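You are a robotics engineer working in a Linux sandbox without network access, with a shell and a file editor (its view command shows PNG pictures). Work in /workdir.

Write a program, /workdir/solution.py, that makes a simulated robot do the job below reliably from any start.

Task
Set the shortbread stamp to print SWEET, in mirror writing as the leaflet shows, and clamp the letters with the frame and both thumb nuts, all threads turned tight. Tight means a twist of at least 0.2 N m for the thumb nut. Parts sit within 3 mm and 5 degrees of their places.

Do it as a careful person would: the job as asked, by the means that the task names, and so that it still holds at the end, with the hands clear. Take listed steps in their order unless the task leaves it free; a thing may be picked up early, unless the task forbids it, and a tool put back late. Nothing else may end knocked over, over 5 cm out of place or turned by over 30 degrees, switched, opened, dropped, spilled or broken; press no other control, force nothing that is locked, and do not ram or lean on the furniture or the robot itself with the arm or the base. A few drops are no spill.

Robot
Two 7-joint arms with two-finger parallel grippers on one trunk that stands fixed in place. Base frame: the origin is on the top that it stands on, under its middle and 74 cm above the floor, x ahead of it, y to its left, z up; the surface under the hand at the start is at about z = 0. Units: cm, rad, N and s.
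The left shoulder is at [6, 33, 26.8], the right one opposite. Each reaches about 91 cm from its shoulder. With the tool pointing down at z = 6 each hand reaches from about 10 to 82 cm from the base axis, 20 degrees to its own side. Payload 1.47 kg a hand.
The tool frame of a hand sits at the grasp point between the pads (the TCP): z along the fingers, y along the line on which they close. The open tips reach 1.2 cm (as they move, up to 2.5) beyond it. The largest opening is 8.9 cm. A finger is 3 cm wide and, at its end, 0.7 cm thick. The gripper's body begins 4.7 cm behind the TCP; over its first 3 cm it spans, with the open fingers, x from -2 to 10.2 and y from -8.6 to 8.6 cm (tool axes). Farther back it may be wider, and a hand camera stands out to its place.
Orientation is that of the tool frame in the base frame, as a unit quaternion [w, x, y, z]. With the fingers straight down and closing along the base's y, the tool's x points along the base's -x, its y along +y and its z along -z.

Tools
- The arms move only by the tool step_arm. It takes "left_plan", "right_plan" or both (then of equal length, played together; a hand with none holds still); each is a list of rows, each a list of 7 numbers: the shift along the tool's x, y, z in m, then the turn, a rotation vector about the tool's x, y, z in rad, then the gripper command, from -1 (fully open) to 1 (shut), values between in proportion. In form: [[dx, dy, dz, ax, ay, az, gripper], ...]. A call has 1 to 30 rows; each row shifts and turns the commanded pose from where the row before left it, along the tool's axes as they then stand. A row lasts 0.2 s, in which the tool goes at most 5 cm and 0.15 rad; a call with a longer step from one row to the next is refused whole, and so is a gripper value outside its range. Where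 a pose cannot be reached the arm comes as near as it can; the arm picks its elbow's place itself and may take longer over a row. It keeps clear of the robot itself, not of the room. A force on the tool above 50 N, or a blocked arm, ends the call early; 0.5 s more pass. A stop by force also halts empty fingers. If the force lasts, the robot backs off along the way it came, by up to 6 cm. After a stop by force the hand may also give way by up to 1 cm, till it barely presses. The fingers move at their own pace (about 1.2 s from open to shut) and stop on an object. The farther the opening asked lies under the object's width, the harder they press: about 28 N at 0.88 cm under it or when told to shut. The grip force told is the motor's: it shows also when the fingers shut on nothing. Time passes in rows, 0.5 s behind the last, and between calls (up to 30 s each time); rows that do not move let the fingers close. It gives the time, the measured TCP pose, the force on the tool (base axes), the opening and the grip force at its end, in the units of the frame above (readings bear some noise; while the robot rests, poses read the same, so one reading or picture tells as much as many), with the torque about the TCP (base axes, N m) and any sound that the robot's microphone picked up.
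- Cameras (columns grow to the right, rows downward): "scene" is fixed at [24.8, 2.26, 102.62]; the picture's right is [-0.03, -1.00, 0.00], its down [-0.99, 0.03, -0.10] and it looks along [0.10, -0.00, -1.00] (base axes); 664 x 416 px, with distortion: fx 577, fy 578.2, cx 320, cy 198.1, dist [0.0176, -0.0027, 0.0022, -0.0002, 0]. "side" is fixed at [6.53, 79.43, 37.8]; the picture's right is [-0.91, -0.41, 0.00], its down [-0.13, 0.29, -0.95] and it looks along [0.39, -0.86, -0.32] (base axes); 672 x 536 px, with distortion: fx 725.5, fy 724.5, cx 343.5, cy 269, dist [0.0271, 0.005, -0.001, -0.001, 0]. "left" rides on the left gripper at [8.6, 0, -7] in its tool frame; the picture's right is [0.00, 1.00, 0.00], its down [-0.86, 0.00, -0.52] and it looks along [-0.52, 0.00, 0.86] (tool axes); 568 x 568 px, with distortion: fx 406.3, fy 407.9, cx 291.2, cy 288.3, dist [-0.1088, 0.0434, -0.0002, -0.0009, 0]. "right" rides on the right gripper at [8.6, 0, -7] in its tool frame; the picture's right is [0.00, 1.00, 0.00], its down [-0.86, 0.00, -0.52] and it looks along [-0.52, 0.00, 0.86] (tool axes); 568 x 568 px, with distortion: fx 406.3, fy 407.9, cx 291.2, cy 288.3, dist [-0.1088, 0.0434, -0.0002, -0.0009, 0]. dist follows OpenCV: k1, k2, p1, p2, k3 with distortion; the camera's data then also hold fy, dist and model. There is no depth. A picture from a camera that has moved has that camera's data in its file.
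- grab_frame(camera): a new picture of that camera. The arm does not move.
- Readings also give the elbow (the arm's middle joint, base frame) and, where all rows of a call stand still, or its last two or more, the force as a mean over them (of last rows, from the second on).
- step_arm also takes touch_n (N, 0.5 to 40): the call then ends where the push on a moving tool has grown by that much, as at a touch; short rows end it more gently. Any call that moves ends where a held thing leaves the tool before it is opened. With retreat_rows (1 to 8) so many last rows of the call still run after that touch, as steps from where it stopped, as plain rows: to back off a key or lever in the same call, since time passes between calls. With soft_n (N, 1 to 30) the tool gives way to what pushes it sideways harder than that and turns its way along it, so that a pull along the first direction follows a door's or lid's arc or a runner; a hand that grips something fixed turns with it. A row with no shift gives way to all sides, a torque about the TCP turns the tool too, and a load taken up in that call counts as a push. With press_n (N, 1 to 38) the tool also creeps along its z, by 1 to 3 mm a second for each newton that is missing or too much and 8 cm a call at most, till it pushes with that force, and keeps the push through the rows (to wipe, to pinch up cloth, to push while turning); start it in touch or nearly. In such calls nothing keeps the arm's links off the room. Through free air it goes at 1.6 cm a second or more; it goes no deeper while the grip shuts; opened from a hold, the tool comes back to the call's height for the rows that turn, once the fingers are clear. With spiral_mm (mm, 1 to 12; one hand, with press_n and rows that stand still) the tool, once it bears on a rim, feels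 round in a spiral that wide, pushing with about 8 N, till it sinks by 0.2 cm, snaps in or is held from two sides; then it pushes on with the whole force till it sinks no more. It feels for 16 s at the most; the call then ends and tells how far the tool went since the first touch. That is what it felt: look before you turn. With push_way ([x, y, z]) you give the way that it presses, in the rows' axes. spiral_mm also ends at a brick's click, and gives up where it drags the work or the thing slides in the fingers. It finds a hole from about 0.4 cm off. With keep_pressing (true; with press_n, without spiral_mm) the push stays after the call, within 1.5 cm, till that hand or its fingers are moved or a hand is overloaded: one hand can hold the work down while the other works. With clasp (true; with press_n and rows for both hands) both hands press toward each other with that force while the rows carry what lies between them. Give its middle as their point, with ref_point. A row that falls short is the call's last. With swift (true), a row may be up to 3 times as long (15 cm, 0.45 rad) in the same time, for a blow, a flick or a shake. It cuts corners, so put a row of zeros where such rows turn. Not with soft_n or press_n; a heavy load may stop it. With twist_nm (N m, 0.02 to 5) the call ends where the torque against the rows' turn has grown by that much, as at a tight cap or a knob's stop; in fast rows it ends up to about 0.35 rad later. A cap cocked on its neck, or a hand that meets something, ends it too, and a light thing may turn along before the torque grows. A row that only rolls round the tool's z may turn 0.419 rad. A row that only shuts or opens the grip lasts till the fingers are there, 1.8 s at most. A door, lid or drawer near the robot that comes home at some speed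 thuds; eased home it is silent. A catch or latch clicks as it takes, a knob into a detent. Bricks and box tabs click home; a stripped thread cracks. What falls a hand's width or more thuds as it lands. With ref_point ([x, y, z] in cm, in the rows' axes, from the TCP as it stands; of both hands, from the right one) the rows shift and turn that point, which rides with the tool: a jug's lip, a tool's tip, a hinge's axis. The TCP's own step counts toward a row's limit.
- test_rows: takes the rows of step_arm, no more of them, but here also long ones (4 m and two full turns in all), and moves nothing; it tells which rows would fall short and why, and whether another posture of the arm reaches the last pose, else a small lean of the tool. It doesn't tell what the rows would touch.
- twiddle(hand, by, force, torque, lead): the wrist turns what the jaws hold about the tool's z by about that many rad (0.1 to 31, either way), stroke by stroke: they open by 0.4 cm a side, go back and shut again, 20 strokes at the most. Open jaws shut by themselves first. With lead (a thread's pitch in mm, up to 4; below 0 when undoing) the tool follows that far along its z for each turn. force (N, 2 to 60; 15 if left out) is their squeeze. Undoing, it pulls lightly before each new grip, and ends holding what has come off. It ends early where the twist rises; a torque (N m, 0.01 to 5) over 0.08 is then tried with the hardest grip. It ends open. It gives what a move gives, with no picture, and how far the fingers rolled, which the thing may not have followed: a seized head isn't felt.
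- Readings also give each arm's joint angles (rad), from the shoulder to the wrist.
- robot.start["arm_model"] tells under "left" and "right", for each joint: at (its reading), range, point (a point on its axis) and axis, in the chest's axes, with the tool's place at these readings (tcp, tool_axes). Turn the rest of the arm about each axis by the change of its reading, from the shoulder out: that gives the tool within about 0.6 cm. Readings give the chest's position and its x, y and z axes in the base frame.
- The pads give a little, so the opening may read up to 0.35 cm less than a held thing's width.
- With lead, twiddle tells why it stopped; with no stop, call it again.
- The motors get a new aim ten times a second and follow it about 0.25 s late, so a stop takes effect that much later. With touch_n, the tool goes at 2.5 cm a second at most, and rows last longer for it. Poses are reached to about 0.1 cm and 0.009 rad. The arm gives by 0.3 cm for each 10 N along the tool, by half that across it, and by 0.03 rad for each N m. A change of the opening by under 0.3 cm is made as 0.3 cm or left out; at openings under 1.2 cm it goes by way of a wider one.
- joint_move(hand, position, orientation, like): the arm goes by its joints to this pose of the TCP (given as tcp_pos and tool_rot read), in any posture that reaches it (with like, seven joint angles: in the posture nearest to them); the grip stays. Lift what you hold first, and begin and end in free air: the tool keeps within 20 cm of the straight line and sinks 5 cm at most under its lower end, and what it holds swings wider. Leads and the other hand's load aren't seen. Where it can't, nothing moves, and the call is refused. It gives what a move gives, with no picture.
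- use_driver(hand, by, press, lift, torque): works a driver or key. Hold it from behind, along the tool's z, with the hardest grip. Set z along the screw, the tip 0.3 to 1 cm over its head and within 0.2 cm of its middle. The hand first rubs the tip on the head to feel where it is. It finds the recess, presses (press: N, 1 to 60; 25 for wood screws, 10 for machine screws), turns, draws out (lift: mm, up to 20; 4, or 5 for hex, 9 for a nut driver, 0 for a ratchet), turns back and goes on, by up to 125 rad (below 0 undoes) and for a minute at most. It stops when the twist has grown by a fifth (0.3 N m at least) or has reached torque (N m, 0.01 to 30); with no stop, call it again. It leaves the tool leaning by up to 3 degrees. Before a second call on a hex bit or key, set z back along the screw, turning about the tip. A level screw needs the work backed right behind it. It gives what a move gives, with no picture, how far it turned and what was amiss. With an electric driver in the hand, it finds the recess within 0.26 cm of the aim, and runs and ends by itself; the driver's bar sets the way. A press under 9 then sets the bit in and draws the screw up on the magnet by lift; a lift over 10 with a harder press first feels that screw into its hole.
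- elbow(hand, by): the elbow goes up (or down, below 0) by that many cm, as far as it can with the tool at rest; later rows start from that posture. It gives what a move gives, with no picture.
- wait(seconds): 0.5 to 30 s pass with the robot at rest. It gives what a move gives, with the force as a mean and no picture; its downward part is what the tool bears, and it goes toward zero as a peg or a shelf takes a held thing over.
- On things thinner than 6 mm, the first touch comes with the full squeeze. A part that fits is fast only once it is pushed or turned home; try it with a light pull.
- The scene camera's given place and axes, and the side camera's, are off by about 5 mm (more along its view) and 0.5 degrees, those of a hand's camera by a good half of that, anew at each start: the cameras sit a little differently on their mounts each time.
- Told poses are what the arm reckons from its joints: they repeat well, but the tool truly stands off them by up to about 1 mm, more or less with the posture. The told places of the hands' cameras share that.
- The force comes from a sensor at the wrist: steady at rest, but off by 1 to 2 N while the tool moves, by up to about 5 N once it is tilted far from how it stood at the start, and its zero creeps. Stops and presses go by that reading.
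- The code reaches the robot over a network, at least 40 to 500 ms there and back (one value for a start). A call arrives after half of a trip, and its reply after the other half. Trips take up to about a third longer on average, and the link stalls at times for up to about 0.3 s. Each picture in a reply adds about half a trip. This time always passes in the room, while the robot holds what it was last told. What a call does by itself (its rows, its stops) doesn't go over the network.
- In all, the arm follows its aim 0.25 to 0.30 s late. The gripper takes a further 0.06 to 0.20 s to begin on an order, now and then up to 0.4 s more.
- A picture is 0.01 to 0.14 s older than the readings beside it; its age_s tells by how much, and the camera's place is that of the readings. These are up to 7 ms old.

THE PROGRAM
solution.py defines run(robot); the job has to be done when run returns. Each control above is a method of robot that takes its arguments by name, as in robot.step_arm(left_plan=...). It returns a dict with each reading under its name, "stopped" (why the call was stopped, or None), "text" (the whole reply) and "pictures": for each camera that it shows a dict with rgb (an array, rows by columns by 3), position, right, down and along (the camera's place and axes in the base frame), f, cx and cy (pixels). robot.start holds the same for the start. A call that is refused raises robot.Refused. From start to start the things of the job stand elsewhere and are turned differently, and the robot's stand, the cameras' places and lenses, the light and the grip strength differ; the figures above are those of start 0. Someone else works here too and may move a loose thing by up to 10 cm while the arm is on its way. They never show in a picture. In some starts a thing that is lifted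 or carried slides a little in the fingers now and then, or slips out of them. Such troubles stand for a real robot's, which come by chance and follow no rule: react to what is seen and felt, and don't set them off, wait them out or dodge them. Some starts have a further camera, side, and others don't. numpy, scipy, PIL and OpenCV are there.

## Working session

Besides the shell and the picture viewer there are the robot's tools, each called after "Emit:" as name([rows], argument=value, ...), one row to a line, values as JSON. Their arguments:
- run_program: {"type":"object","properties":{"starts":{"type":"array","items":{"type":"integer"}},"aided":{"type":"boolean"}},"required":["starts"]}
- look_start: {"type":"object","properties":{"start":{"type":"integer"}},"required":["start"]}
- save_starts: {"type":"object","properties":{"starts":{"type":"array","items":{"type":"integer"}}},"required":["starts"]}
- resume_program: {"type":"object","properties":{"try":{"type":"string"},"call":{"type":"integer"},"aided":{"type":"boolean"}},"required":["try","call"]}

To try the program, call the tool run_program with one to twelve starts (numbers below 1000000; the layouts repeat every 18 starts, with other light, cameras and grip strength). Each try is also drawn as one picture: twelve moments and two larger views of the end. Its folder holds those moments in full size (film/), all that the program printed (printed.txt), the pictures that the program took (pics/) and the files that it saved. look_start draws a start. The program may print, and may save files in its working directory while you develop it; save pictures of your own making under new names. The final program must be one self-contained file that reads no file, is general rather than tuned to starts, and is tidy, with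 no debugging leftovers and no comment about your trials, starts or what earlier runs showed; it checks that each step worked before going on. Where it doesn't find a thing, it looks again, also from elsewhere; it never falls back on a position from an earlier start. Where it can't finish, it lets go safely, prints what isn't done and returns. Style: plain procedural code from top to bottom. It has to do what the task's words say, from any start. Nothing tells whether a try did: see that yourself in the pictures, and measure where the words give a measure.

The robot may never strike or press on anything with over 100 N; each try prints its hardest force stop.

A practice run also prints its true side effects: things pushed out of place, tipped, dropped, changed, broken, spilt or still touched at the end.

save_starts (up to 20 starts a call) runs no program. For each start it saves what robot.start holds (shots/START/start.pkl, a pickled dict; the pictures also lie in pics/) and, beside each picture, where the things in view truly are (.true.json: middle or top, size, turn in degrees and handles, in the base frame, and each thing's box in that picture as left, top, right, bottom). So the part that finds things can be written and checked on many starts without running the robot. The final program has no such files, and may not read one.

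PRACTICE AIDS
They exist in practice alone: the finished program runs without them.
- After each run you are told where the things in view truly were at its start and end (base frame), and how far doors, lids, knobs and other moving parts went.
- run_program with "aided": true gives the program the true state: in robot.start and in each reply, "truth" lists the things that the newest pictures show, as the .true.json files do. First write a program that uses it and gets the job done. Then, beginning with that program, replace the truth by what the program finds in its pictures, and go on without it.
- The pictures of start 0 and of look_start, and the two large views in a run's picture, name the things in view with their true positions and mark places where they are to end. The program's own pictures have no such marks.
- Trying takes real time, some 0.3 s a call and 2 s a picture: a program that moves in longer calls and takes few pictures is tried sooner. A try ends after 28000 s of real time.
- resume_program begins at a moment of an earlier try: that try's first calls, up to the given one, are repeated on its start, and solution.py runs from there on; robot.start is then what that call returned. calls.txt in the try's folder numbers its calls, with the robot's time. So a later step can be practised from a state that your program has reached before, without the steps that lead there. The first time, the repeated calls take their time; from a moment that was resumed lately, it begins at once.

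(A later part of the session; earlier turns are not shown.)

```bash
cd /workdir && cat src/p3_motion.py src/p4_finding.py
```

```text
# ------------------------------------------------------- reach and clearance

# The hand behind its fingers as balls (x, y, z, radius) in the tool frame.
HAND_BALLS = np.array([(0, -3, -7.3, 3.0), (0, 3, -7.3, 3.0), (0, -2, -11, 3.8), (0, 2, -11, 3.8),
                       (0, 0, -15, 4.7), (0, 0, -19, 5.5), (0, 0, -25, 5.5), (9.4, 0, -8.4, 2.4),
                       (6, 0, -11, 1.2), (-4.4, -1.2, -10.2, 2.5), (-4.4, 1.2, -10.2, 2.5)])
CUBE_EDGES = np.array([[*np.roll((share, a, b), roll), 1.0] for share in np.linspace(-1, 1, 9)
                       for a in (-1, 1) for b in (-1, 1) for roll in range(3)]).T
TABLE = np.array([box(300, 300, (-50, 0))])
TRUNK = box((-40, 8), 45, (-50, 100))


def hand_down(x, y, z, yaw, pitch=0.0):
    """A tool pose with the fingers down; at yaw 0 the camera is on the robot's side.

    A positive pitch swings the fingers toward the camera's side.
    """
    return shift(x, y, z) @ turn(z=yaw) @ FINGERS_DOWN @ turn(y=pitch)


def arm_chain(hand, joints):
    """The tool's pose and each joint's point and axis at these joint angles."""
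    model, chain = NOW["arms"][hand], NOW["chest"]
    points, axes = [], []
    for point, axis, angle in zip(model["point"], model["axis"], joints - np.array(model["at"])):
        points.append(carry(chain, point))
        axes.append(chain[:3, :3] @ axis)
        link = turn(*np.multiply(axis, angle))
        link[:3, 3] = point - link[:3, :3] @ point
        chain = chain @ link
    tool = shift(*model["tcp"])
    tool[:3, :3] = np.transpose(model["tool_axes"])
    return chain @ tool, np.array(points), np.array(axes)


def shoulder(hand):
    return carry(NOW["chest"], NOW["arms"][hand]["point"][0])


def posture(hand, goal):
    """Joint angles, elbow up, that put the tool at a pose; None if it is out of easy reach."""
    limits = np.array(NOW["arms"][hand]["range"]) + (0.08, -0.08)
    out = goal[:3, 3] - shoulder(hand)
    joints = np.array([np.arctan2(out[1], out[0]) * NOW["arms"][hand]["axis"][0][2],
                       0, 0, 2.2, 0, 0.94, 0])
    tool, _, axes = arm_chain(hand, joints)
    joints[6] = wrap(heading(goal) - heading(tool)) * np.sign(axes[6, 2])
    for _ in range(25):
        tool, points, axes = arm_chain(hand, joints)
        error = np.r_[(goal - tool)[:3, 3] / 30, tool[:3, :3] @ offset(tool, goal)[3:]]
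        if length(error) < 1e-3:
            easy = joints[3] > 0.7 and joints[5] > 0.25 and limits[6, 0] < joints[6] < limits[6, 1]
            return joints if easy else None
        jacobian = np.vstack([np.cross(axes, tool[:3, 3] - points).T / 30, axes.T])
        jacobian[:, 2] = 0
        step = jacobian.T @ np.linalg.solve(jacobian @ jacobian.T + 1e-4 * np.eye(6), error)
        joints += step / max(1, np.abs(step).max() / 0.4)
        joints = np.r_[np.clip(joints, *limits.T)[:6], wrap(joints[6])]
    return None


def solid_boxes(thing):
    """A thing's boxes in the base frame, with a tile's letter as one box."""
    boxes = BOXES[thing["kind"]]
    if thing["kind"] in STROKES:
        boxes = np.array([*boxes[:2], box(0.6, 0.7, (BODY_TOP, TILE_HALF))])
    return thing["pose"] @ boxes


def edge_points(boxes):
    return (boxes @ CUBE_EDGES)[:, :3].transpose(0, 2, 1).reshape(-1, 3)


def space_between(boxes, things):
    """The least distance between some boxes and any of these things, up to 6 cm."""
    points = edge_points(boxes)
    least = 6.0
    for thing in things:
        others = solid_boxes(thing)
        near = distances(others, points).min()
        if near < 6:
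            least = min(least, near, distances(boxes, edge_points(others)).min())
    return least


def furniture():
    """The boxes of what stands high behind the board."""
    return NOW["board"] @ np.vstack([LEAFLET, WALL])


def ground():
    return np.vstack([TABLE, NOW["board"] @ BOXES["board"]])


def rest_of_robot(hand):
    """The boxes that an arm leaves to the trunk and to the other arm."""
    x, y, _ = shoulder(OTHER[hand])
    return np.array([TRUNK, shift(x, y) @ box(15, 15, 100),
                     shift(0, y + 35 * np.sign(y)) @ box(45, 30, 100)])


def arm_space(hand, joints, leeway=0.0):
    """How far the arm and the hand's body stay from everything, less what is wanted.

    leeway is how far they may reach into the margin around the rest of the robot.
    """
    tool, points, _ = arm_chain(hand, joints)
    forearm = np.linspace(points[5], points[3], 6)
    centres = np.vstack([carry(tool, HAND_BALLS[:, :3]), forearm])
    radii = np.r_[HAND_BALLS[:, 3], np.full(len(forearm), 6.5)]
    low = np.vstack([ground()] + [solid_boxes(thing) for thing in NOW["things"]])
    return min((distances(low, centres) - radii).min() - 0.7,
               (distances(furniture(), centres) - radii).min() - 1.0,
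               (distances(rest_of_robot(hand), centres) - radii)[:len(HAND_BALLS) + 1].min() + leeway)


def finger_space(tool, gap, but=()):
    """How far the fingers stay from all things but some; the ground may come very near."""
    boxes = tool @ finger_boxes(gap)
    points = edge_points(boxes)
    beside = np.vstack([points + (0.2 * np.cos(a), 0.2 * np.sin(a), 0) for a in angles(4)])
    if distances(ground(), beside[beside[:, 2] < points[:, 2].min() + 2.5]).min() < 0.1:
        return -1.0
    return min(space_between(boxes, all_but(*but)), distances(furniture(), points).min() - 0.5)


def much_alike(first, second):
    between = offset(first, second)
    return length(between[:3]) < 3 and length(between[3:]) < 0.15


def feasible(hand, tool):
    """Whether a hand can take a pose, and has not just failed to get to one like it."""
    if any(much_alike(tool, barred) for barred in NOW["barred"][hand]):
        return False
    joints = posture(hand, tool)
    return joints is not None and arm_space(hand, joints, min(NOW["failures"], 4)) > 0


def all_but(*some):
    return [thing for thing in NOW["things"] if not any(thing is one for one in some)]


def name_of(kind):
    return f"{kind} tile" if kind in STROKES else kind


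def things_of(kind):
    return [thing for thing in NOW["things"] if thing["kind"] == kind]


# -------------------------------------------------------------------- moving

WIDEST = 8.88
BODY_ROWS = 25  # the gripper's body may show in so many rows at the foot of a picture


def reading(hand, name):
    return np.array(NOW["reply"][f"{hand}_{name}"])


def tool_pose(hand):
    w, x, y, z = reading(hand, "tool_rot")
    pose = shift(*reading(hand, "tcp_pos"))
    pose[:3, :3] = Rotation.from_quat((x, y, z, w)).as_matrix()
    return pose


def settle():
    NOW["reply"] = NOW["robot"].wait(seconds=0.5)


def check_load(hand):
    """Raise a setback if what the hand held has left its fingers."""
    held = NOW["held"][hand]
    if held and ("left the tool" in NOW["reply"]["text"]
                 or reading(hand, "finger_gap") < held["width"] - 0.6):
        NOW["held"][hand] = None
        NOW["aim"][hand] = tool_pose(hand)
        raise Setback(f"the {name_of(held['kind'])} slipped out of the fingers")


def play(hand, steps, **options):
    """Run rows, each given as the six numbers of a nudge. Tells whether they ran to their end."""
    order = 1 - 2 * max(NOW["gap"][hand], 0) / WIDEST
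    rows = [[*np.multiply(step, (0.01, 0.01, 0.01, 1, 1, 1)).tolist(), float(order)] for step in steps]
    NOW["reply"] = NOW["robot"].step_arm(**{f"{hand}_plan": rows}, **options)
    NOW["aim"][hand] = tool_pose(hand)
    check_load(hand)
    return not NOW["reply"]["stopped"] and "out of reach" not in NOW["reply"]["text"]


def glide(hand, goal, stride=1.5, **options):
    """Move the tool straight to a pose, stride cm a row. Tells whether it got there."""
    start = NOW["aim"][hand]
    way = offset(start, goal)
    count = int(max(1, np.ceil(length(way[:3]) / stride), np.ceil(length(way[3:]) / 0.12)))
    path = [start @ nudge(way * index / count) for index in range(count + 1)]
    steps = [offset(here, there) for here, there in zip(path, path[1:])]
    for first in range(0, count, 30):
        if not play(hand, steps[first:first + 30], **options):
            return False
    NOW["aim"][hand] = goal
    return True


def grip(hand, gap):
    """Open or shut the fingers; gives the opening that they came to."""
    if gap != NOW["gap"][hand]:
        NOW["gap"][hand] = gap
        glide(hand, NOW["aim"][hand])
    return float(reading(hand, "finger_gap"))


def upward(tool):
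    """The way out from between things: up, but in the plane of the fingers."""
    way = (0, 0, 1) - tool[2, 1] * tool[:3, 1]
    return way / length(way)


def raised(tool, by):
    return shift(*by * upward(tool)) @ tool


def load_boxes(hand, tool):
    """The boxes of the fingers and of what they hold, with the tool at a pose."""
    boxes = finger_boxes(max(NOW["gap"][hand], float(reading(hand, "finger_gap"))))
    held = NOW["held"][hand]
    return tool @ (boxes if held is None else np.vstack([boxes, solid_boxes(held)]))


def move_joints(hand, goal, joints):
    """Go to a pose by the joints. Tells whether the arm got there."""
    x, y, z, w = Rotation.from_matrix(goal[:3, :3]).as_quat().tolist()
    try:
        NOW["reply"] = NOW["robot"].joint_move(hand=hand, position=goal[:3, 3].tolist(),
                                               orientation=[w, x, y, z], like=joints.tolist())
    except NOW["robot"].Refused:
        return False
    check_load(hand)
    miss = offset(goal, tool_pose(hand))
    there = length(miss[:3]) < 0.3 and length(miss[3:]) < 0.02
    NOW["aim"][hand] = goal if there else tool_pose(hand)
    return there


def swing(hand, goal, last):
    """Go by the joints at once or, where that is refused, in four parts. Tells whether the arm got there."""
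    for parts in (1, 4):
        stops = np.linspace(reading(hand, "joint angles"), last, parts + 1)[1:-1]
        if (all(move_joints(hand, arm_chain(hand, joints)[0], joints) for joints in stops)
                and move_joints(hand, goal, last)):
            return True
    return False


def swing_is_clear(hand, first, last):
    """Whether arm, fingers and load pass over everything between two postures."""
    low = np.vstack([ground()] + [solid_boxes(thing) for thing in NOW["things"]])
    spaces = []
    for joints in np.linspace(first, last, 3 + int(np.abs(last - first).max() / 0.12)):
        points = edge_points(load_boxes(hand, arm_chain(hand, joints)[0]))
        if distances(low, points).min() < 0.9 or points[:, 2].min() < 5.5:
            return False
        spaces.append(min(arm_space(hand, joints, 5), distances(furniture(), points).min() - 1.0))
    return spaces[-1] > 0 and min(spaces) > min(spaces[0], spaces[-1], 1.5) - 0.3


def way_out(hand, tool, level, drawn_back):
    """Two poses: one that lifts fingers and load to a level, and one that may draw back from the leaflet."""
    lifted = raised(tool, max(0, level - corners(load_boxes(hand, tool))[..., 2].min()))
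    back = drawn_back * max(0, 3 + carry(inverse(NOW["board"]), lifted[:3, 3])[1])
    return [lifted, shift(*-back * NOW["board"][:3, 1]) @ lifted]


def follow(hand, poses, **options):
    """Glide through some poses. Tells whether the tool got to the last."""
    return all(np.allclose(NOW["aim"][hand], pose, atol=0.004) or glide(hand, pose, **options)
               for pose in poses)


def cross_over(hand, goal):
    """Bring the tool up and, by the joints, across to above a pose. Tells whether it got there."""
    start = NOW["aim"][hand]
    for level, drawn_back in ((6.5, False), (8, False), (7, True), (10, False), (13, False),
                              (13, True), (17, False), (22, True), (28, False)):
        leaving, coming = (way_out(hand, end, level, drawn_back) for end in (start, goal))
        first, last, above = (posture(hand, pose) for pose in (leaving[-1], coming[-1], coming[0]))
        if last is None or above is None or not (first is None or swing_is_clear(hand, first, last)):
            continue
        # The arm picks its elbow's place itself, so the swing is checked again from how it stands.
        if (follow(hand, leaving) and swing_is_clear(hand, reading(hand, "joint angles"), last)
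                and swing(hand, coming[-1], last)):
            return follow(hand, coming[:1])
    return False


def travel(hand, goal):
    """Bring the tool to a pose: up, across and down."""
    start = NOW["aim"][hand]
    near = length((goal - start)[:2, 3]) < 2.5 and length(offset(start, goal)[3:]) < 0.3
    detour = hand_down(32, 0.3 * shoulder(hand)[1], 22, 0)
    above = near or cross_over(hand, goal) or (cross_over(hand, detour) and cross_over(hand, goal))
    if not (above and follow(hand, [goal], touch_n=8)):
        NOW["barred"][hand].append(goal)
        raise Setback(f"the {hand} hand finds no free way")


def park(hand):
    """Put a hand out of the other's way, beside its own shoulder."""
    x, y, _ = shoulder(hand)
    travel(hand, hand_down(x + 20, y + 19 * np.sign(y), 28, 1.2 * np.sign(y), 0.3))


def refine_mount(hand, picture):
    """Learn from a picture of the open fingers how the camera sits, unless that is well known."""
    if NOW["mount fit"][hand] < 0.93 and NOW["gap"][hand] == WIDEST:
        mount, share = calibrate(picture, NOW["told mount"][hand], float(reading(hand, "finger_gap")))
        if share > NOW["mount fit"][hand]:
            NOW["mount"][hand], NOW["mount fit"][hand] = mount, share


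def hand_view(hand, picture):
    """The view of a hand's picture; the picture's axes tell the tool's turn most finely."""
    tool = told_pose(picture) @ inverse(NOW["told mount"][hand])
    tool[:3, 3] = reading(hand, "tcp_pos")
    view = make_view(picture, tool @ NOW["mount"][hand], NOW["cast"][hand])
    view["tool"] = tool
    view["free"] = 1 - covered(view, tool @ finger_boxes(float(reading(hand, "finger_gap"))), 2)
    view["free"][-BODY_ROWS:] = 0
    return view


def look(hand):
    """A view from a hand's camera, taken at rest."""
    settle()
    check_load(hand)
    picture = NOW["robot"].grab_frame(camera=hand)["pictures"][hand]
    refine_mount(hand, picture)
    return hand_view(hand, picture)


# ------------------------------------------------------------------- finding

MAP_STEP = 0.25
MAP = np.stack(np.meshgrid(np.arange(0, 85, MAP_STEP), np.arange(-85, 85, MAP_STEP)), axis=-1)


def edge_map(views, images, z):
    """The direction of edges at height z as seen from above, as doubled angles."""
    total, count = np.zeros(MAP.shape, np.float32), np.full(MAP.shape[:2], 0.01, np.float32)
    for view, image in zip(views, images):
        pixels = project(view, np.dstack([MAP, np.full(count.shape, z)]))
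        seen = cv2.erode(read(view["free"], pixels), np.ones((5, 5)))
        flat = np.atleast_3d(read(cv2.GaussianBlur(image, (0, 0), 0.8), pixels))
        dy, dx = np.gradient(flat, axis=(0, 1))
        doubled = np.dstack([(dy * dy - dx * dx).sum(axis=2), -2 * (dx * dy).sum(axis=2)])
        total += doubled * (seen / (length(doubled) + 0.015))[..., None]
< truncated lines 361-447 >
...r the frame. Gives its pose, or None."""
    views = [without_leaflet(view) for view in views]
    images = [np.log(view["rgb"] + 15) for view in views]
    edges = shape_of(kind)[0]
    best, most = None, 0.5 * len(edges)
    for z in (3.2, 2.4) if kind == "block" else (2.5, 1.0, 4.5):
        for pose in likely_places(edge_map(views, images, z), edges, z, 3):
            points = carry(pose, edges[:, :3])
            view = max(views, key=lambda view: read(view["free"], project(view, points)).mean()
                       - 0.01 * length((view["pose"] - pose)[:3, 3]))
            pose, _, good = fit_plate([view], kind, pose)
            if good > most and colour_share(view, kind, pose) > 0.5:
                best, most = pose, good
        if most > 0.75 * len(edges):
            break
    return best


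def colour_share(view, kind, pose):
    """How much of a plate's top shows its own colour: the frame is grey, the bare block wooden."""
    framed = kind == "frame" or any(part["kind"] == "frame" for part in seated())
    pixels = project(view, carry(pose, rim(9.0, 1.75, 0, 0.5)[:, :3]))
    grey, wood = (read(view["masks"][name], pixels) for name in ("grey", "wood"))
    own, rival = (grey, wood) if framed else (wood, grey)
    free = read(view["free"], pixels)
    return (((own > 0.3) & (own > rival - 0.3)) * free).sum() / (free.sum() + 1)


def floor_under(points):
    """The height of the table or the board under each point."""
    on_board = (np.abs(carry(inverse(NOW["board"]), points)[..., :2]) < (33, 8)).all(axis=-1)
    return on_board * BOARD_TOP


def floors_near(*points):
    """The heights of what a small thing near one of these points may rest on."""
    floors = set()
    for point in points:
        sunken = [block["pose"][2, 3] - POCKET_DEPTH for block in things_of("block")
                  if over(block, point, -1.0)]
        floors.update(sunken or floor_under(point + ring(1.5, 0, 8)[:, :3]))
        floors.update(plate["pose"][2, 3] for plate in things_of("block") + things_of("frame")
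                      if over(plate, point, 1.0))
    return sorted(floors)


def nearest(things, point):
    return min(things, key=lambda thing: length(thing["pose"][:3, 3] - point))


def clashes(thing):
    """Whether a tile or nut would be where another one is known to be."""
    return any(length((other["pose"] - thing["pose"])[:3, 3]) < 1.2
               for other in NOW["things"] if other["kind"] in COLOUR)


def small_things():
    return [thing for thing in NOW["things"] if thing["kind"] in COLOUR and "seat" not in thing]


def in_plain_view(view, point, but=None):
    """Whether a small thing at this point would be seen whole."""
    points = point + ring(1.9, 0, 12)[:, :3] @ view["pose"][:3, :3].T
    if read(view["free"], project(view, points)).min() < 0.99:
        return False
    return not any(hidden(solid_boxes(other), view["pose"][:3, 3], point[None] + (0, 0, 0.6))[0]
                   for other in all_but(but) + in_hands())


def still_there(view, thing):
    """Whether a view shows the thing's colour at its place."""
    patch = cut_out(view, COLOUR[thing["kind"]], thing["pose"][:3, 3], ())
    body = coloured_part(patch, thing["kind"], thing["pose"]) * patch["counts"]
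    return (body * patch["mask"]).sum() >= 0.4 * body.sum()


def unexplained(view, known):
    """Colour and middle pixel of the patches that no known thing accounts for, largest first."""
    scale = view["focal"][0] / view["pose"][2, 3]
    open_to = view["free"]
    for thing in known:
        if thing["kind"] in COLOUR:
            open_to = open_to * (1 - covered(view, solid_boxes(thing), int(0.25 * scale)))
    patches = []
    for colour in sorted(set(COLOUR.values())):
        mask = cv2.morphologyEx(np.uint8(view["masks"][colour] * open_to > 0.6), cv2.MORPH_CLOSE,
                                np.ones((int(0.3 * scale) + 1,) * 2))
        _, _, stats, middles = cv2.connectedComponentsWithStats(mask)
        patches += [(area, colour, tuple(middle)) for area, middle
                    in zip(stats[1:, cv2.CC_STAT_AREA] / scale ** 2, middles[1:]) if 1.3 < area < 30]
    return [patch[1:] for patch in sorted(patches, reverse=True)[:15]]


def in_hands():
    return [dict(held, pose=tool_pose(hand) @ held["pose"])
            for hand, held in NOW["held"].items() if held]


def notice(view):
    """Forget the tiles and nuts that have gone from a view and take note of new ones."""
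    for thing in small_things():
        if in_plain_view(view, thing["pose"][:3, 3], thing) and not still_there(view, thing):
            NOW["things"] = all_but(thing)
    known, masked = NOW["things"] + in_hands(), without_leaflet(view)
    for colour, pixel in unexplained(masked, known):
        floors = floors_near(at_height(view, pixel, 2.0))
        point = at_height(view, pixel, floors[-1] + 1.0)
        if point[0] > 10 and in_plain_view(view, point):
            thing = identify([masked], colour, point, floors, known)
            if doubt(thing) < 0.5 and not clashes(thing):
                NOW["things"].append(thing)


def hands_for(point):
    """Both hands, the nearer one first."""
    return sorted(HANDS, key=lambda hand: length((shoulder(hand) - point)[:2]))


def look_at(point, distance, sides=(0,)):
    """Views from above a point, one for each sideways shift; none if no hand gets there."""
    swivel = 0.5 * np.sin(2.4 * NOW["setbacks"])
    yaws = (0, 0.4, -0.4, 0.8, -0.8, 1.6, -1.6)
    for pitch, hand, yaw in itertools.product((0.4, 0.0), hands_for(point), yaws):
        tools = [hand_down(*point, yaw + swivel, pitch)
                 @ shift(0.39 * distance - 8.6, side, 7 - 0.92 * distance) for side in sides]
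        if all(feasible(hand, tool) and finger_space(tool, WIDEST) > 0.7 for tool in tools):
            park(OTHER[hand])
            grip(hand, WIDEST)
            views = []
            for tool in tools:
                travel(hand, tool)
                views.append(look(hand))
            return views
    return []


def survey():
    """Look over the top and find the board and all the loose parts afresh."""
    rows = (41, 20, 62) if NOW["look wide"] else (41,)
    aside = 8 * np.sin(1.7 * NOW["setbacks"])
    views = [view for y in (46, 23, 0, -23, -46) for x in rows
             for view in look_at(np.array([x, y + aside, 0]), 40)]
    if not views:
        raise Setback("no hand gets over the top")
    if not NOW["board found"]:
        find_board(views)
        NOW["board found"] = True
    NOW["things"] = things_of("block") + seated() if seated() else []
    pose = None if things_of("frame") else find_plate(views, "frame")
    if pose is not None:
        NOW["things"].append({"kind": "frame", "pose": pose})
        if round_the_letters(views, pose):
            NOW["things"][-1]["seat"] = FRAME_SEAT
    pose = find_plate(views, "block")
    if pose is not None:
        if not seated():
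            NOW["things"].append({"kind": "block"})
        set_pose(things_of("block")[0],
                 max((pose, pose @ turn(z=np.pi)), key=lambda twin: letters_seen(views, twin)))
    for view in views:
        notice(view)


def letters_seen(views, pose):
    """The share of the seated tiles that shows where they would be with the block at a pose."""
    seen = expected = 0.0
    for view, part in itertools.product(views, seated()):
        if part["kind"] in STROKES:
            pixels = project(view, carry(pose @ part["seat"], rim(0.6, 0.7, 0.9, 0.3)[:, :3]))
            free = read(view["free"], pixels)
            seen += free @ read(view["masks"][COLOUR[part["kind"]]], pixels)
            expected += free.sum()
    return seen / (expected + 1)


def round_the_letters(views, pose):
    """Whether the frame, seen at this pose, lies flat on the block with the whole word in its window."""
    block = pose @ inverse(FRAME_SEAT)
    return (len(seated()) == len(WORD) and lean(pose) < 0.03 and come_to_rest("block", block) is not None
            and max(letters_seen(views, block @ turn(z=angle)) for angle in angles(2)) > 0.4)


def come_to_rest(kind, pose):
    """The pose of resting on the table or the board that a measured pose comes close to, if any."""
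    for rest in RESTS if kind in STROKES else RESTS[:1]:
        between = pose @ inverse(rest)
        level = resting(kind, levelled(between) @ rest)
        if lean(between) < 0.17 and abs(level[2, 3] - pose[2, 3]) < 0.4:
            return level
    return None


def resting(kind, pose):
    """The same pose, set down on the table or the board."""
    rounding = 0.04 if kind in STROKES else 0.0
    return shift(z=floor_under(pose[:3, 3]) + rounding - underside(kind, pose)) @ pose


def in_front_of(thing):
    """The boxes of all that may hide a thing, drawn a little large."""
    others = all_but(thing, *(seated() if thing["kind"] == "block" else ())) + in_hands()
    return [part @ np.diag([1.1, 1.1, 1.1, 1] if other["kind"] in COLOUR else np.ones(4))
            for other in others for part in solid_boxes(other)]


def track(views, plate):
    """Follow a small move of the block or the frame over its support. Tells whether it is seen."""
    edges, boxes = shape_of(plate["kind"])
    starts = [(0, 0)] + list(itertools.product((-0.8, -0.4, 0, 0.4, 0.8), repeat=2))
    fits = [fit_edges(views, edges, boxes, plate["pose"] @ shift(*start), (0.3, 0.3, 0.02, 1e-4, 1e-4, 0.04),
                      (10, 6, 4, 2, 2) if index else (5, 3, 2, 2), in_front_of(plate))
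            for index, start in enumerate(starts)]
    pose, share, good = max(fits, key=lambda fit: fit[1] * fit[2] * (1.1 if fit is fits[0] else 1))
    if share < 0.5 or good < 25:
        return False
    set_pose(plate, pose)
    return True


def track_small(view, thing):
    """Follow a small move of a tile or nut. Tells whether its colour or, in glare, its edges are seen."""
    kind, before = thing["kind"], thing["pose"]
    pose, coloured = before, still_there(view, thing)
    if coloured:
        patch = cut_out(view, COLOUR[kind], before[:3, 3], all_but(thing))
        pose = fit_colour([patch], kind, before, ON_THE_LEVEL[:2] if kind == "nut" else ON_THE_LEVEL)
    own_axes = before[:3, :3] ** 2
    slack = np.r_[(0.1, 0.1, 1e-3) @ own_axes, (1e-5, 1e-5, 1e-5 if kind == "nut" else 0.03) @ own_axes]
    finer, share, good = max((fit_edges([view], EDGES[kind], BOXES[kind], start, slack, (4, 3, 2, 2))
                              for start in (pose, before)), key=lambda fit: fit[2])
    sharp = share > 0.55 and good > 25
    thing["pose"] = finer if sharp else pose
    return (coloured or sharp) and length((thing["pose"] - before)[:3, 3]) < 0.6


def refit(views, plate):
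    """Correct the pose of the block or the frame by close views. Tells whether it is seen."""
    pose, share, good = fit_plate(views, plate["kind"], plate["pose"], in_front_of(plate))
    if share < 0.5 or good < 120:
        return False
    level = come_to_rest(plate["kind"], pose)
    set_pose(plate, pose if level is None or lean(pose) > 0.01 else level)
    return True


def inspect_plate(plate):
    """Look closely, from two sides, at the block or the frame. Gives the views."""
    views = look_at(plate["pose"][:3, 3], 27, (-5, 5))
    if not (views and refit(views, plate)):
        raise Setback(f"the {plate['kind']} is not where it was")
    return views


def make_out(views, colour, pixel, earlier):
    """The tile or nut that the first of some close views shows at a pixel."""
    floors = floors_near(at_height(views[0], pixel, 1.5), at_height(views[0], pixel, 4.5))
    points = [at_height(views[0], pixel, floor + 1.0) for floor in floors]
    point = max(points, key=lambda point: sum(
        read(view["masks"][colour], project(view, point + ring(0.9, 0, 12)[:, :3])).sum() for view in views))
    hints = [thing for thing in earlier if length((thing["pose"][:3, 3] - point)[:2]) < 1.3]
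    thing = identify(views, colour, point, floors, NOW["things"], hints)
    if thing["kind"] == "nut":
        slack, level = (0.2, 0.2, 0.2, 0.15, 0.15, 1e-5), shift(*thing["pose"][:3, 3])
        finer, share, _ = max((fit_edges(views, EDGES["nut"], BOXES["nut"], pose, slack, (6, 4, 3, 2, 2))
                               for pose in (thing["pose"], level)), key=lambda fit: fit[2])
        thing["pose"] = finer if share > 0.5 and lean(thing["pose"]) < 0.9 else thing["pose"]
    level = come_to_rest(thing["kind"], thing["pose"])
    thing["level"] = level is not None
    if thing["level"]:
        patches = [cut_out(view, colour, level[:3, 3], NOW["things"]) for view in views]
        thing["pose"] = fit_colour(patches, thing["kind"], level, ON_THE_LEVEL)
    if thing["kind"] == "nut":
        thing["pose"] = thing["pose"] @ turn(z=heading(NOW["board"]) - heading(thing["pose"]))
    return thing


def inspect(point):
    """Look closely, from two sides, around a point. Notes the tiles and nuts there afresh and gives them."""
    views = [without_leaflet(view) for view in look_at(point, 19, (-6, 6))]
    for block in things_of("block"):
        if views and over(block, point, 1.0) and not track(views, block):
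            raise Setback("the block is not where it was")
    earlier = [thing for thing in small_things() if length((thing["pose"][:3, 3] - point)[:2]) < 5.5]
    NOW["things"] = all_but(*earlier)
    earlier += [{"kind": kind, "pose": block["pose"] @ seat @ shift(z=0.5)}
                for block in things_of("block") for kind, seat in STEPS if kind == "nut"]
    found = []
    for order in (views, views[::-1]) if views else ():
        for colour, pixel in unexplained(order[0], NOW["things"]):
            near = length((at_height(order[0], pixel, point[2]) - point)[:2]) < 7
            if near and not any(covered(order[0], solid_boxes(thing), 0)[int(pixel[1]), int(pixel[0])]
                                for thing in found if COLOUR[thing["kind"]] == colour):
                thing = make_out(order, colour, pixel, earlier)
                if doubt(thing) < 0.5 and not clashes(thing):
                    found.append(thing)
                    NOW["things"].append(thing)
    for view in views:
        notice(view)
    return found


def find(kind, near):
    """The loose part of a kind that lies nearest to a point, after a close look at it."""
    for _ in range(5):
        loose = [thing for thing in things_of(kind) if "seat" not in thing]
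        alike = [thing for thing in small_things()
                 if COLOUR[thing["kind"]] == COLOUR.get(kind) and "level" not in thing]
        if not loose + alike:
            break
        thing = nearest(loose + alike, near)
        if kind not in COLOUR:
            inspect_plate(thing)
            return thing
        found = [one for one in inspect(thing["pose"][:3, 3]) if one["kind"] == kind]
        if found:
            return nearest(found, near)
    NOW["look wide"] = True
    raise Setback(f"no {name_of(kind)} is to be seen")
```

```bash
cd /workdir && cat src/p5_handling.py
```

```text
# ------------------------------------------------------ taking and putting down
# A grasp is a dict: the thing's kind, its pose in the tool frame and its width.

OPENING = 1.0   # how much wider than a thing the fingers open
SQUEEZE = 1.0   # how much narrower they are told to shut
HOVER = 3.5     # the height of the last look before going down
NUT_WIDTH = 2.55
BODY_WIDTH = 1.8
STUD_WIDTH = 0.6


def straight_grasp(kind, width, x, depth, twist=0.0, y=0.0):
    """From straight above, with the thing's origin at x and y and the tips that deep under it."""
    pose = shift(x, y, finger_reach(width) - depth) @ FINGERS_DOWN @ turn(z=twist)
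    return {"kind": kind, "pose": pose, "width": width}


def mounting_grasps(kind):
    """The grasps with which a part can be put on the block.

    A tile is held off the fingers' middle, so that they miss its seated neighbour.
    """
    if kind == "frame":
        return [straight_grasp(kind, 4.4, x, depth) for x in (0, 2, -2, 3, -3) for depth in (0.65, 0.36)]
    if kind == "nut":
        return [straight_grasp(kind, NUT_WIDTH, 0, 0.3)]
    return [straight_grasp(kind, BODY_WIDTH, x, 0.15) for x in (-0.8, 0.8)]


def twins(kind):
    """The turns about its own axis after which a part looks the same."""
    count = {"nut": 12, "S": 2, "frame": 2, "block": 2}.get(kind, 1)
    return [turn(z=angle) for angle in angles(count)]


def best_first(options):
    """Pairs of merit and choice, sorted, less those that are ruled out."""
    return sorted((option for option in options if option[0] > -np.inf), key=lambda option: -option[0])


def tool_for(pose, grasp):
    return pose @ inverse(grasp["pose"])


def room_for(thing, pose, grasp):
    """The fingers' distance from all else as they come down and shut, with the thing at a pose."""
    tool = tool_for(pose, grasp)
    shut = space_between(tool @ finger_boxes(grasp["width"]), all_but(thing)) + 0.15
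    return min(shut, *(finger_space(raised(tool, up), grasp["width"] + OPENING, [thing]) for up in (0, 1.5)))


def reaches(hand, tool):
    return feasible(hand, tool) and feasible(hand, raised(tool, HOVER + 2))


def can_take(hand, tool):
    """Whether a hand gets to a grasp, and no grasp like it has failed twice."""
    return sum(much_alike(tool, missed) for missed in NOW["missed"]) < 2 and reaches(hand, tool)


def letting_go(pose, grasp):
    """The tool pose for letting go of a thing so that it comes to rest at this pose.

    A hand that would have to lean far sets it on its edge, from where it tips into place.
    """
    tool = tool_for(pose, grasp)
    pitch = np.arctan2(tool[2, 0], -tool[2, 2])
    tool = tool @ turn(y=-np.sign(pitch) * np.clip(abs(pitch) - 0.7, 0, 0.3))
    tipped = tool @ grasp["pose"]
    sink = underside(grasp["kind"], tipped) - underside(grasp["kind"], pose)
    return shift(*(pose - tipped)[:2, 3], -sink) @ tool


def drop_of(grasp, rest):
    """How far a thing held so has to fall into a way of resting; infinite if it must not."""
    kind = grasp["kind"]
    tool = letting_go(shift(z=-underside(kind, rest)) @ rest, grasp)
    drop = max(0, 0.15 - corners(tool @ finger_boxes(grasp["width"]))[..., 2].min(),
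               0.9 - (carry(tool, HAND_BALLS[:, :3])[:, 2] - HAND_BALLS[:, 3]).min())
    return drop if abs(tool[2, 1]) < 0.3 and drop < (1.5 if kind == "nut" else 0.5) else np.inf


def pinches(kind):
    """The ways to pinch a tile or a nut.

    Each is a turn that sets y from finger to finger, the width, and the face's span along z.
    """
    if kind == "nut":
        return [(turn(z=angle), NUT_WIDTH, (-0.5, 0.5)) for angle in angles(12)]
    ways = [(np.eye(4), BODY_WIDTH, (-0.5, 1.0)), (turn(z=np.pi / 2), 1.6, (-0.5, 1.0)),
            (np.eye(4), 2.4, (-1.3, -0.7)), (turn(x=np.pi / 2), 2.7, (-0.6, 0.6))]
    return [(across @ turn(z=angle), width, span) for across, width, span in ways for angle in angles(2)]


def slanted_grasps(kind, lying, pinch, pitch):
    """The grasps of a tile or nut with one pinch and one pitch of the hand, each with its merit."""
    across, width, span = pinch
    pose = lying @ across
    half, aside = (0.3, 0.8) if kind == "nut" else (0.7, 1.2)
    face = np.array(list(itertools.product(np.linspace(-half, half, 7), [0], np.linspace(*span, 7))))
    foot = np.array(list(itertools.product(np.linspace(-0.8, 0.8, 9), [0], (FOOT_TOP, -TILE_HALF))))
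    middle = shift(*carry(pose, face.mean(axis=0)))
    middle[:3, 1:3] = np.c_[pose[:3, 1], -upward(pose)]
    middle[:3, 0] = np.cross(middle[:3, 1], middle[:3, 2])
    tip, floor, options = finger_reach(width), underside(kind, lying), []
    awkward = 0.2 * abs(pitch) + 0.5 * (kind != "nut" and width > BODY_WIDTH)
    for x, depth in itertools.product(np.linspace(-aside, aside, 13), np.linspace(-0.2, 0.7, 10)):
        tool = middle @ turn(y=pitch) @ shift(x, 0, depth - tip)
        on_pad, by_pad = (carry(inverse(tool) @ pose, points) for points in (face, foot))
        contact = ((np.abs(on_pad[:, 0]) < 1.5) & (on_pad[:, 2] < tip - 0.1)).mean()
        on_foot = ((np.abs(by_pad[:, 0]) < 1.7) & (by_pad[:, 2] < tip + 0.1)).any()
        lowest = carry(tool, [(-1.6, 0, tip), (1.6, 0, tip)])[:, 2].min()
        if contact > 0.2 and not (on_foot and width == BODY_WIDTH) and lowest > floor + 0.08:
            grasp = {"kind": kind, "pose": inverse(tool) @ lying, "width": width}
            options.append((min(contact, 0.65) - 0.06 * abs(x) - awkward, grasp))
    return options


def plate_grasps(kind):
    """Groups of grasps with their merits: across a plate, or across a bar beside the frame's window."""
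    if kind == "block":
        spans, depths = [(0, 5.0, 4.5)], (1.7, 1.1)
    else:
        spans, depths = [(0, 4.4, 4.5), (1.6, 1.2, 1.5), (-1.6, 1.2, 1.5)], (0.8, 0.36)
    return [[(0.3 * depth - 0.08 * abs(x) - 0.2 * abs(y), straight_grasp(kind, width, x, depth, twist, y))
             for depth in depths]
            for y, width, far in spans for x in np.arange(-far, far + 1, 1.5) for twist in angles(2)]


def any_grasps(thing, pose, rest):
    """From each direction, the best grasp that brings a thing from a pose to a way of resting."""
    kind = thing["kind"]
    if kind in COLOUR:
        groups = [slanted_grasps(kind, pose, pinch, pitch) for pinch in pinches(kind)
                  if abs((pose @ pinch[0])[2, 1]) < 0.5 and abs((rest @ pinch[0])[2, 1]) < 0.3
                  for pitch in (0, 0.4, -0.2, -0.38, -0.55)]
    else:
        groups = plate_grasps(kind)
    least = max(0.12 - 0.06 * NOW["failures"], -0.2)
    best = []
    for group in groups:
        group = best_first((merit - 0.4 * drop_of(grasp, rest), grasp) for merit, grasp in group)
        group = group[::1 + len(group) // 15]
        rooms = [room_for(thing, pose, grasp) for _, grasp in group]
        best += best_first((merit + min(room, 0.45) - 0.3 * abs(tool_for(pose, grasp)[2, 1]), grasp)
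                           for (merit, grasp), room in zip(group, rooms) if room > least)[:1]
    return [grasp for _, grasp in best_first(best)]


def firm_under(kind, pose):
    """Whether a thing at this pose would lie well on the board or well off it."""
    half = (2.5, 2.5) if kind in COLOUR else (9.0, 1.8)
    return np.ptp(floor_under(carry(pose, rim(*half, 0, 0.8)[:, :3]))) == 0


def free_spots(thing):
    """Level poses on the board and in front of it with room for a thing, the handiest first."""
    kind, rated = thing["kind"], []
    middle = carry(NOW["board"], (0, -3, 0)) * (1, 0.7, 1)
    for x, y in itertools.product(range(-28, 29, 2), (1, -1, -3, -5, -12, -14, -16, -18)):
        pose = resting(kind, NOW["board"] @ shift(x, y))
        if pose[0, 3] < 25 or not firm_under(kind, pose):
            continue
        boxes = solid_boxes({"kind": kind, "pose": pose})
        room = min(space_between(boxes, all_but(thing)),
                   distances(NOW["board"] @ BOXES["board"][1:], edge_points(boxes)).min() + 1)
        way = length(pose[:3, 3] - middle) + 0.6 * length((pose - thing["pose"])[:3, 3])
        if room > 1.5:
            rated.append((way - 6 * min(room, 4.5), pose))
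    spots = []
    for _, pose in sorted(rated, key=lambda option: option[0]):
        if all(length((pose - other)[:2, 3]) > 3 for other in spots):
            spots.append(pose)
    return spots[:20]


def landing(hand, thing, grasp, rest, spots, suits=None):
    """A pose at which a hand can put down what it holds so, in this way of resting; or None."""
    kind, drop = thing["kind"], drop_of(grasp, rest)
    if drop == np.inf:
        return None
    for spot in spots:
        yaws = angles(12 if kind in COLOUR else 2)
        poses = [resting(kind, spot @ turn(z=yaw) @ rest) for yaw in yaws]
        for pose in sorted(poses, key=lambda pose: -tool_for(pose, grasp)[1, 1]):
            tool = shift(z=drop) @ letting_go(pose, grasp)
            if (reaches(hand, tool) and room_for(thing, tool @ grasp["pose"], grasp) > 0.4
                    and (suits is None or suits(pose))):
                return pose
    return None


def hover_over(hand, tool, gap):
    park(OTHER[hand])
    grip(hand, gap)
    travel(hand, raised(tool, HOVER))


def sight(hand, thing):
    """Take a last look at a thing from just above it and correct its place."""
    view = look(hand)
    if not (track_small(view, thing) if thing["kind"] in COLOUR else track([view], thing)):
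        raise Setback(f"the {name_of(thing['kind'])} is not where it was")


def reach_round(hand, tool):
    """Lower the open fingers to a pose, feeling for anything in their way."""
    glide(hand, raised(tool, HOVER - 0.7), touch_n=4)
    if not glide(hand, tool, 0.25, touch_n=3) and length((tool_pose(hand) - tool)[:3, 3]) > 0.25:
        raise Setback("the fingers met something on their way down")


def take(hand, thing, grasp):
    # A grasp counts as missed until the fingers have shut on the thing.
    NOW["missed"].append(tool_for(thing["pose"], grasp))
    hover_over(hand, NOW["missed"][-1], grasp["width"] + OPENING)
    sight(hand, thing)
    tool = tool_for(thing["pose"], grasp)
    reach_round(hand, tool)
    if abs(grip(hand, grasp["width"] - SQUEEZE) - grasp["width"] + 0.05) > 0.25:
        raise Setback(f"the fingers did not shut on the {name_of(thing['kind'])} as they should")
    NOW["missed"].pop()
    x, _, z = offset(tool_pose(hand), tool)[:3]
    NOW["held"][hand] = dict(grasp, pose=shift(x, 0, z) @ grasp["pose"])
    NOW["things"] = all_but(thing)
    glide(hand, raised(NOW["aim"][hand], HOVER), 0.7)


def check_hold(hand, view):
    """See how the held thing sits in the fingers now. Gives how far it has slid and swung."""
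    held = NOW["held"][hand]
    kind, tool = held["kind"], view["tool"]
    pivot, own_axes = shift(*held["pose"][:3, 3]), held["pose"][:3, :3] ** 2
    slack = np.r_[(0.05, 0.02, 0.15) @ own_axes, (0.005, 0.03, 0.008) @ own_axes]
    rated = [(0.4, np.zeros(6))]
    for z, angle in itertools.product(np.linspace(-0.3, 0.75, 8), (-0.16, 0, 0.16)):
        pose = tool @ shift(z=z) @ pivot @ turn(y=angle) @ inverse(pivot) @ held["pose"]
        pose, share, _ = fit_edges([view], EDGES[kind], BOXES[kind], pose,
                                   slack * (1 if kind in STROKES else 2), (6, 4, 3, 2, 2))
        slid = offset(tool @ held["pose"], pose)
        rated.append((share - 0.1 * length(slid[:3]) - 0.8 * length(slid[3:]), slid))
    slid = max(rated, key=lambda option: option[0])[1]
    held["pose"] = held["pose"] @ nudge(slid)
    return length(slid[:3]), length(slid[3:])


def release(hand, pose):
    """Open the fingers, rise clear and note that the thing now lies at this pose."""
    held, NOW["held"][hand] = NOW["held"][hand], None
    NOW["things"].append({"kind": held["kind"], "pose": pose})
    grip(hand, held["width"] + OPENING)
    glide(hand, raised(NOW["aim"][hand], HOVER), 0.7)


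def put_down(hand, pose):
    """Set what a hand holds down at a pose, after a look whether the place is still free."""
    held = NOW["held"][hand]
    planned = letting_go(pose, held)
    travel(hand, shift(z=HOVER + 1.5) @ planned)
    view = look(hand)
    check_hold(hand, view)
    notice(view)
    if space_between(solid_boxes(dict(held, pose=pose)), NOW["things"]) < 0.5:
        raise Setback("the free spot is taken")
    tool = letting_go(pose, held)
    if not feasible(hand, shift(z=0.3) @ tool):
        tool = planned
    clear = max(0.6, 0.5 + floor_under(pose[:3, 3]) - corners(load_boxes(hand, tool))[..., 2].min())
    if not glide(hand, shift(z=clear) @ tool, 0.4, touch_n=3):
        if (tool_pose(hand) - tool)[2, 3] > clear + 0.4 + 0.7 * NOW["failures"]:
            raise Setback("something is in the way on the free spot")
    else:
        glide(hand, shift(z=-0.6) @ tool, 0.1, touch_n=2.5)
    release(hand, pose)


def way_to_rest(thing, pose, rest, spots, suits=None):
    """A hand, a grasp and a landing that bring a thing from a pose to a way of resting; or None."""
    grasps = [(hand, grasp) for grasp in any_grasps(thing, pose, rest) for hand in hands_for(pose[:3, 3])
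              if can_take(hand, tool_for(pose, grasp))]
    for hand, grasp in grasps[:24]:
        goal = landing(hand, thing, grasp, rest, spots, suits)
        if goal is not None:
            return hand, grasp, goal
    return None


def ways_clear(thing):
    """The level shifts that would draw a thing away from what is near it, the best first."""
    others = all_but(thing, *(seated() if thing["kind"] == "block" else ()))
    rated = []
    for angle in angles(12):
        spaces = []
        for far in (1.5, 3, 4.5):
            move = shift(far * np.cos(angle), far * np.sin(angle))
            boxes = shift(z=0.5) @ move @ solid_boxes(thing)
            points = edge_points(boxes)
            space = min(space_between(boxes, others), distances(furniture(), points).min())
            spaces.append(space if distances(ground(), points).min() > 0 else -1)
        if min(spaces) > 0:
            rated.append((sum(spaces) + 3 * firm_under(thing["kind"], move @ thing["pose"]), move))
    return [move for _, move in best_first(rated)]


def draw_clear(thing):
    """Slide a thing to where there is more room. Tells whether a hand could try that.

    The block is drawn by a stud, anything else by the shut finger tips resting on it.
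    """
    pose = thing["pose"]
    if thing["kind"] == "block":
        gap = STUD_WIDTH + OPENING
        tips = [pose @ hand_down(x, y, 0.3, yaw) for x in (-STUD_X, STUD_X)
                for y in (-0.7, 0.7) for yaw in (-np.pi / 2, np.pi / 2)]
    else:
        gap = 0
        top = corners(solid_boxes(thing))[..., 2].max()
        tips = [hand_down(*pose[:2, 3], top - 0.3, heading(pose) + yaw) for yaw in (*angles(2), *angles(8))]
    for move, tip, hand in itertools.product(ways_clear(thing)[:3], tips, hands_for(pose[:3, 3])):
        tool = tip @ shift(z=-finger_reach(gap))
        if finger_space(tool, gap, [thing]) > 0.1 and can_take(hand, tool) and reaches(hand, move @ tool):
            NOW["missed"].append(tool)
            hover_over(hand, tool, gap)
            glide(hand, shift(z=-2) @ tool, 0.2, touch_n=2.5)
            grip(hand, 0)
            glide(hand, move @ NOW["aim"][hand], 0.2, press_n=3, soft_n=10)
            NOW["aim"][hand] = tool_pose(hand)
            return True
    return False


def make_room(thing):
    """Part a thing from what hems it in; the block gives way where the thing cannot."""
    blocks = [block for block in things_of("block") if not over(block, thing["pose"][:3, 3])
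              and space_between(solid_boxes(thing), [block]) < 2.5]
    for one in [thing] + blocks:
        if draw_clear(one):
            return


def relay(thing, suits=None):
    """Put a thing on a free spot: upright and to suit, else upright, else ready to be stood up."""
    pose, spots, upright = thing["pose"], free_spots(thing), RESTS[0]
    way = way_to_rest(thing, pose, upright, spots, suits) or way_to_rest(thing, pose, upright, spots)
    for rest in RESTS[1:5] if thing["kind"] in COLOUR else ():
        way = way or way_to_rest(thing, pose, rest, spots[:4],
                                 lambda lying: way_to_rest(thing, lying, upright, spots))
    if way is None:
        make_room(thing)
        raise Setback(f"the fingers cannot get at the {name_of(thing['kind'])}")
    hand, grasp, goal = way
    take(hand, thing, grasp)
    put_down(hand, goal)


def put_aside(hand):
    """Put what a hand holds on a free spot."""
    thing = in_hands()[0]
    spots = free_spots(thing)[NOW["failures"] // 2:]
    for rest in RESTS:
        pose = landing(hand, thing, NOW["held"][hand], rest, spots)
        if pose is not None:
            put_down(hand, pose)
            return
    raise Setback(f"there is no room to put the {name_of(thing['kind'])} down")
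```

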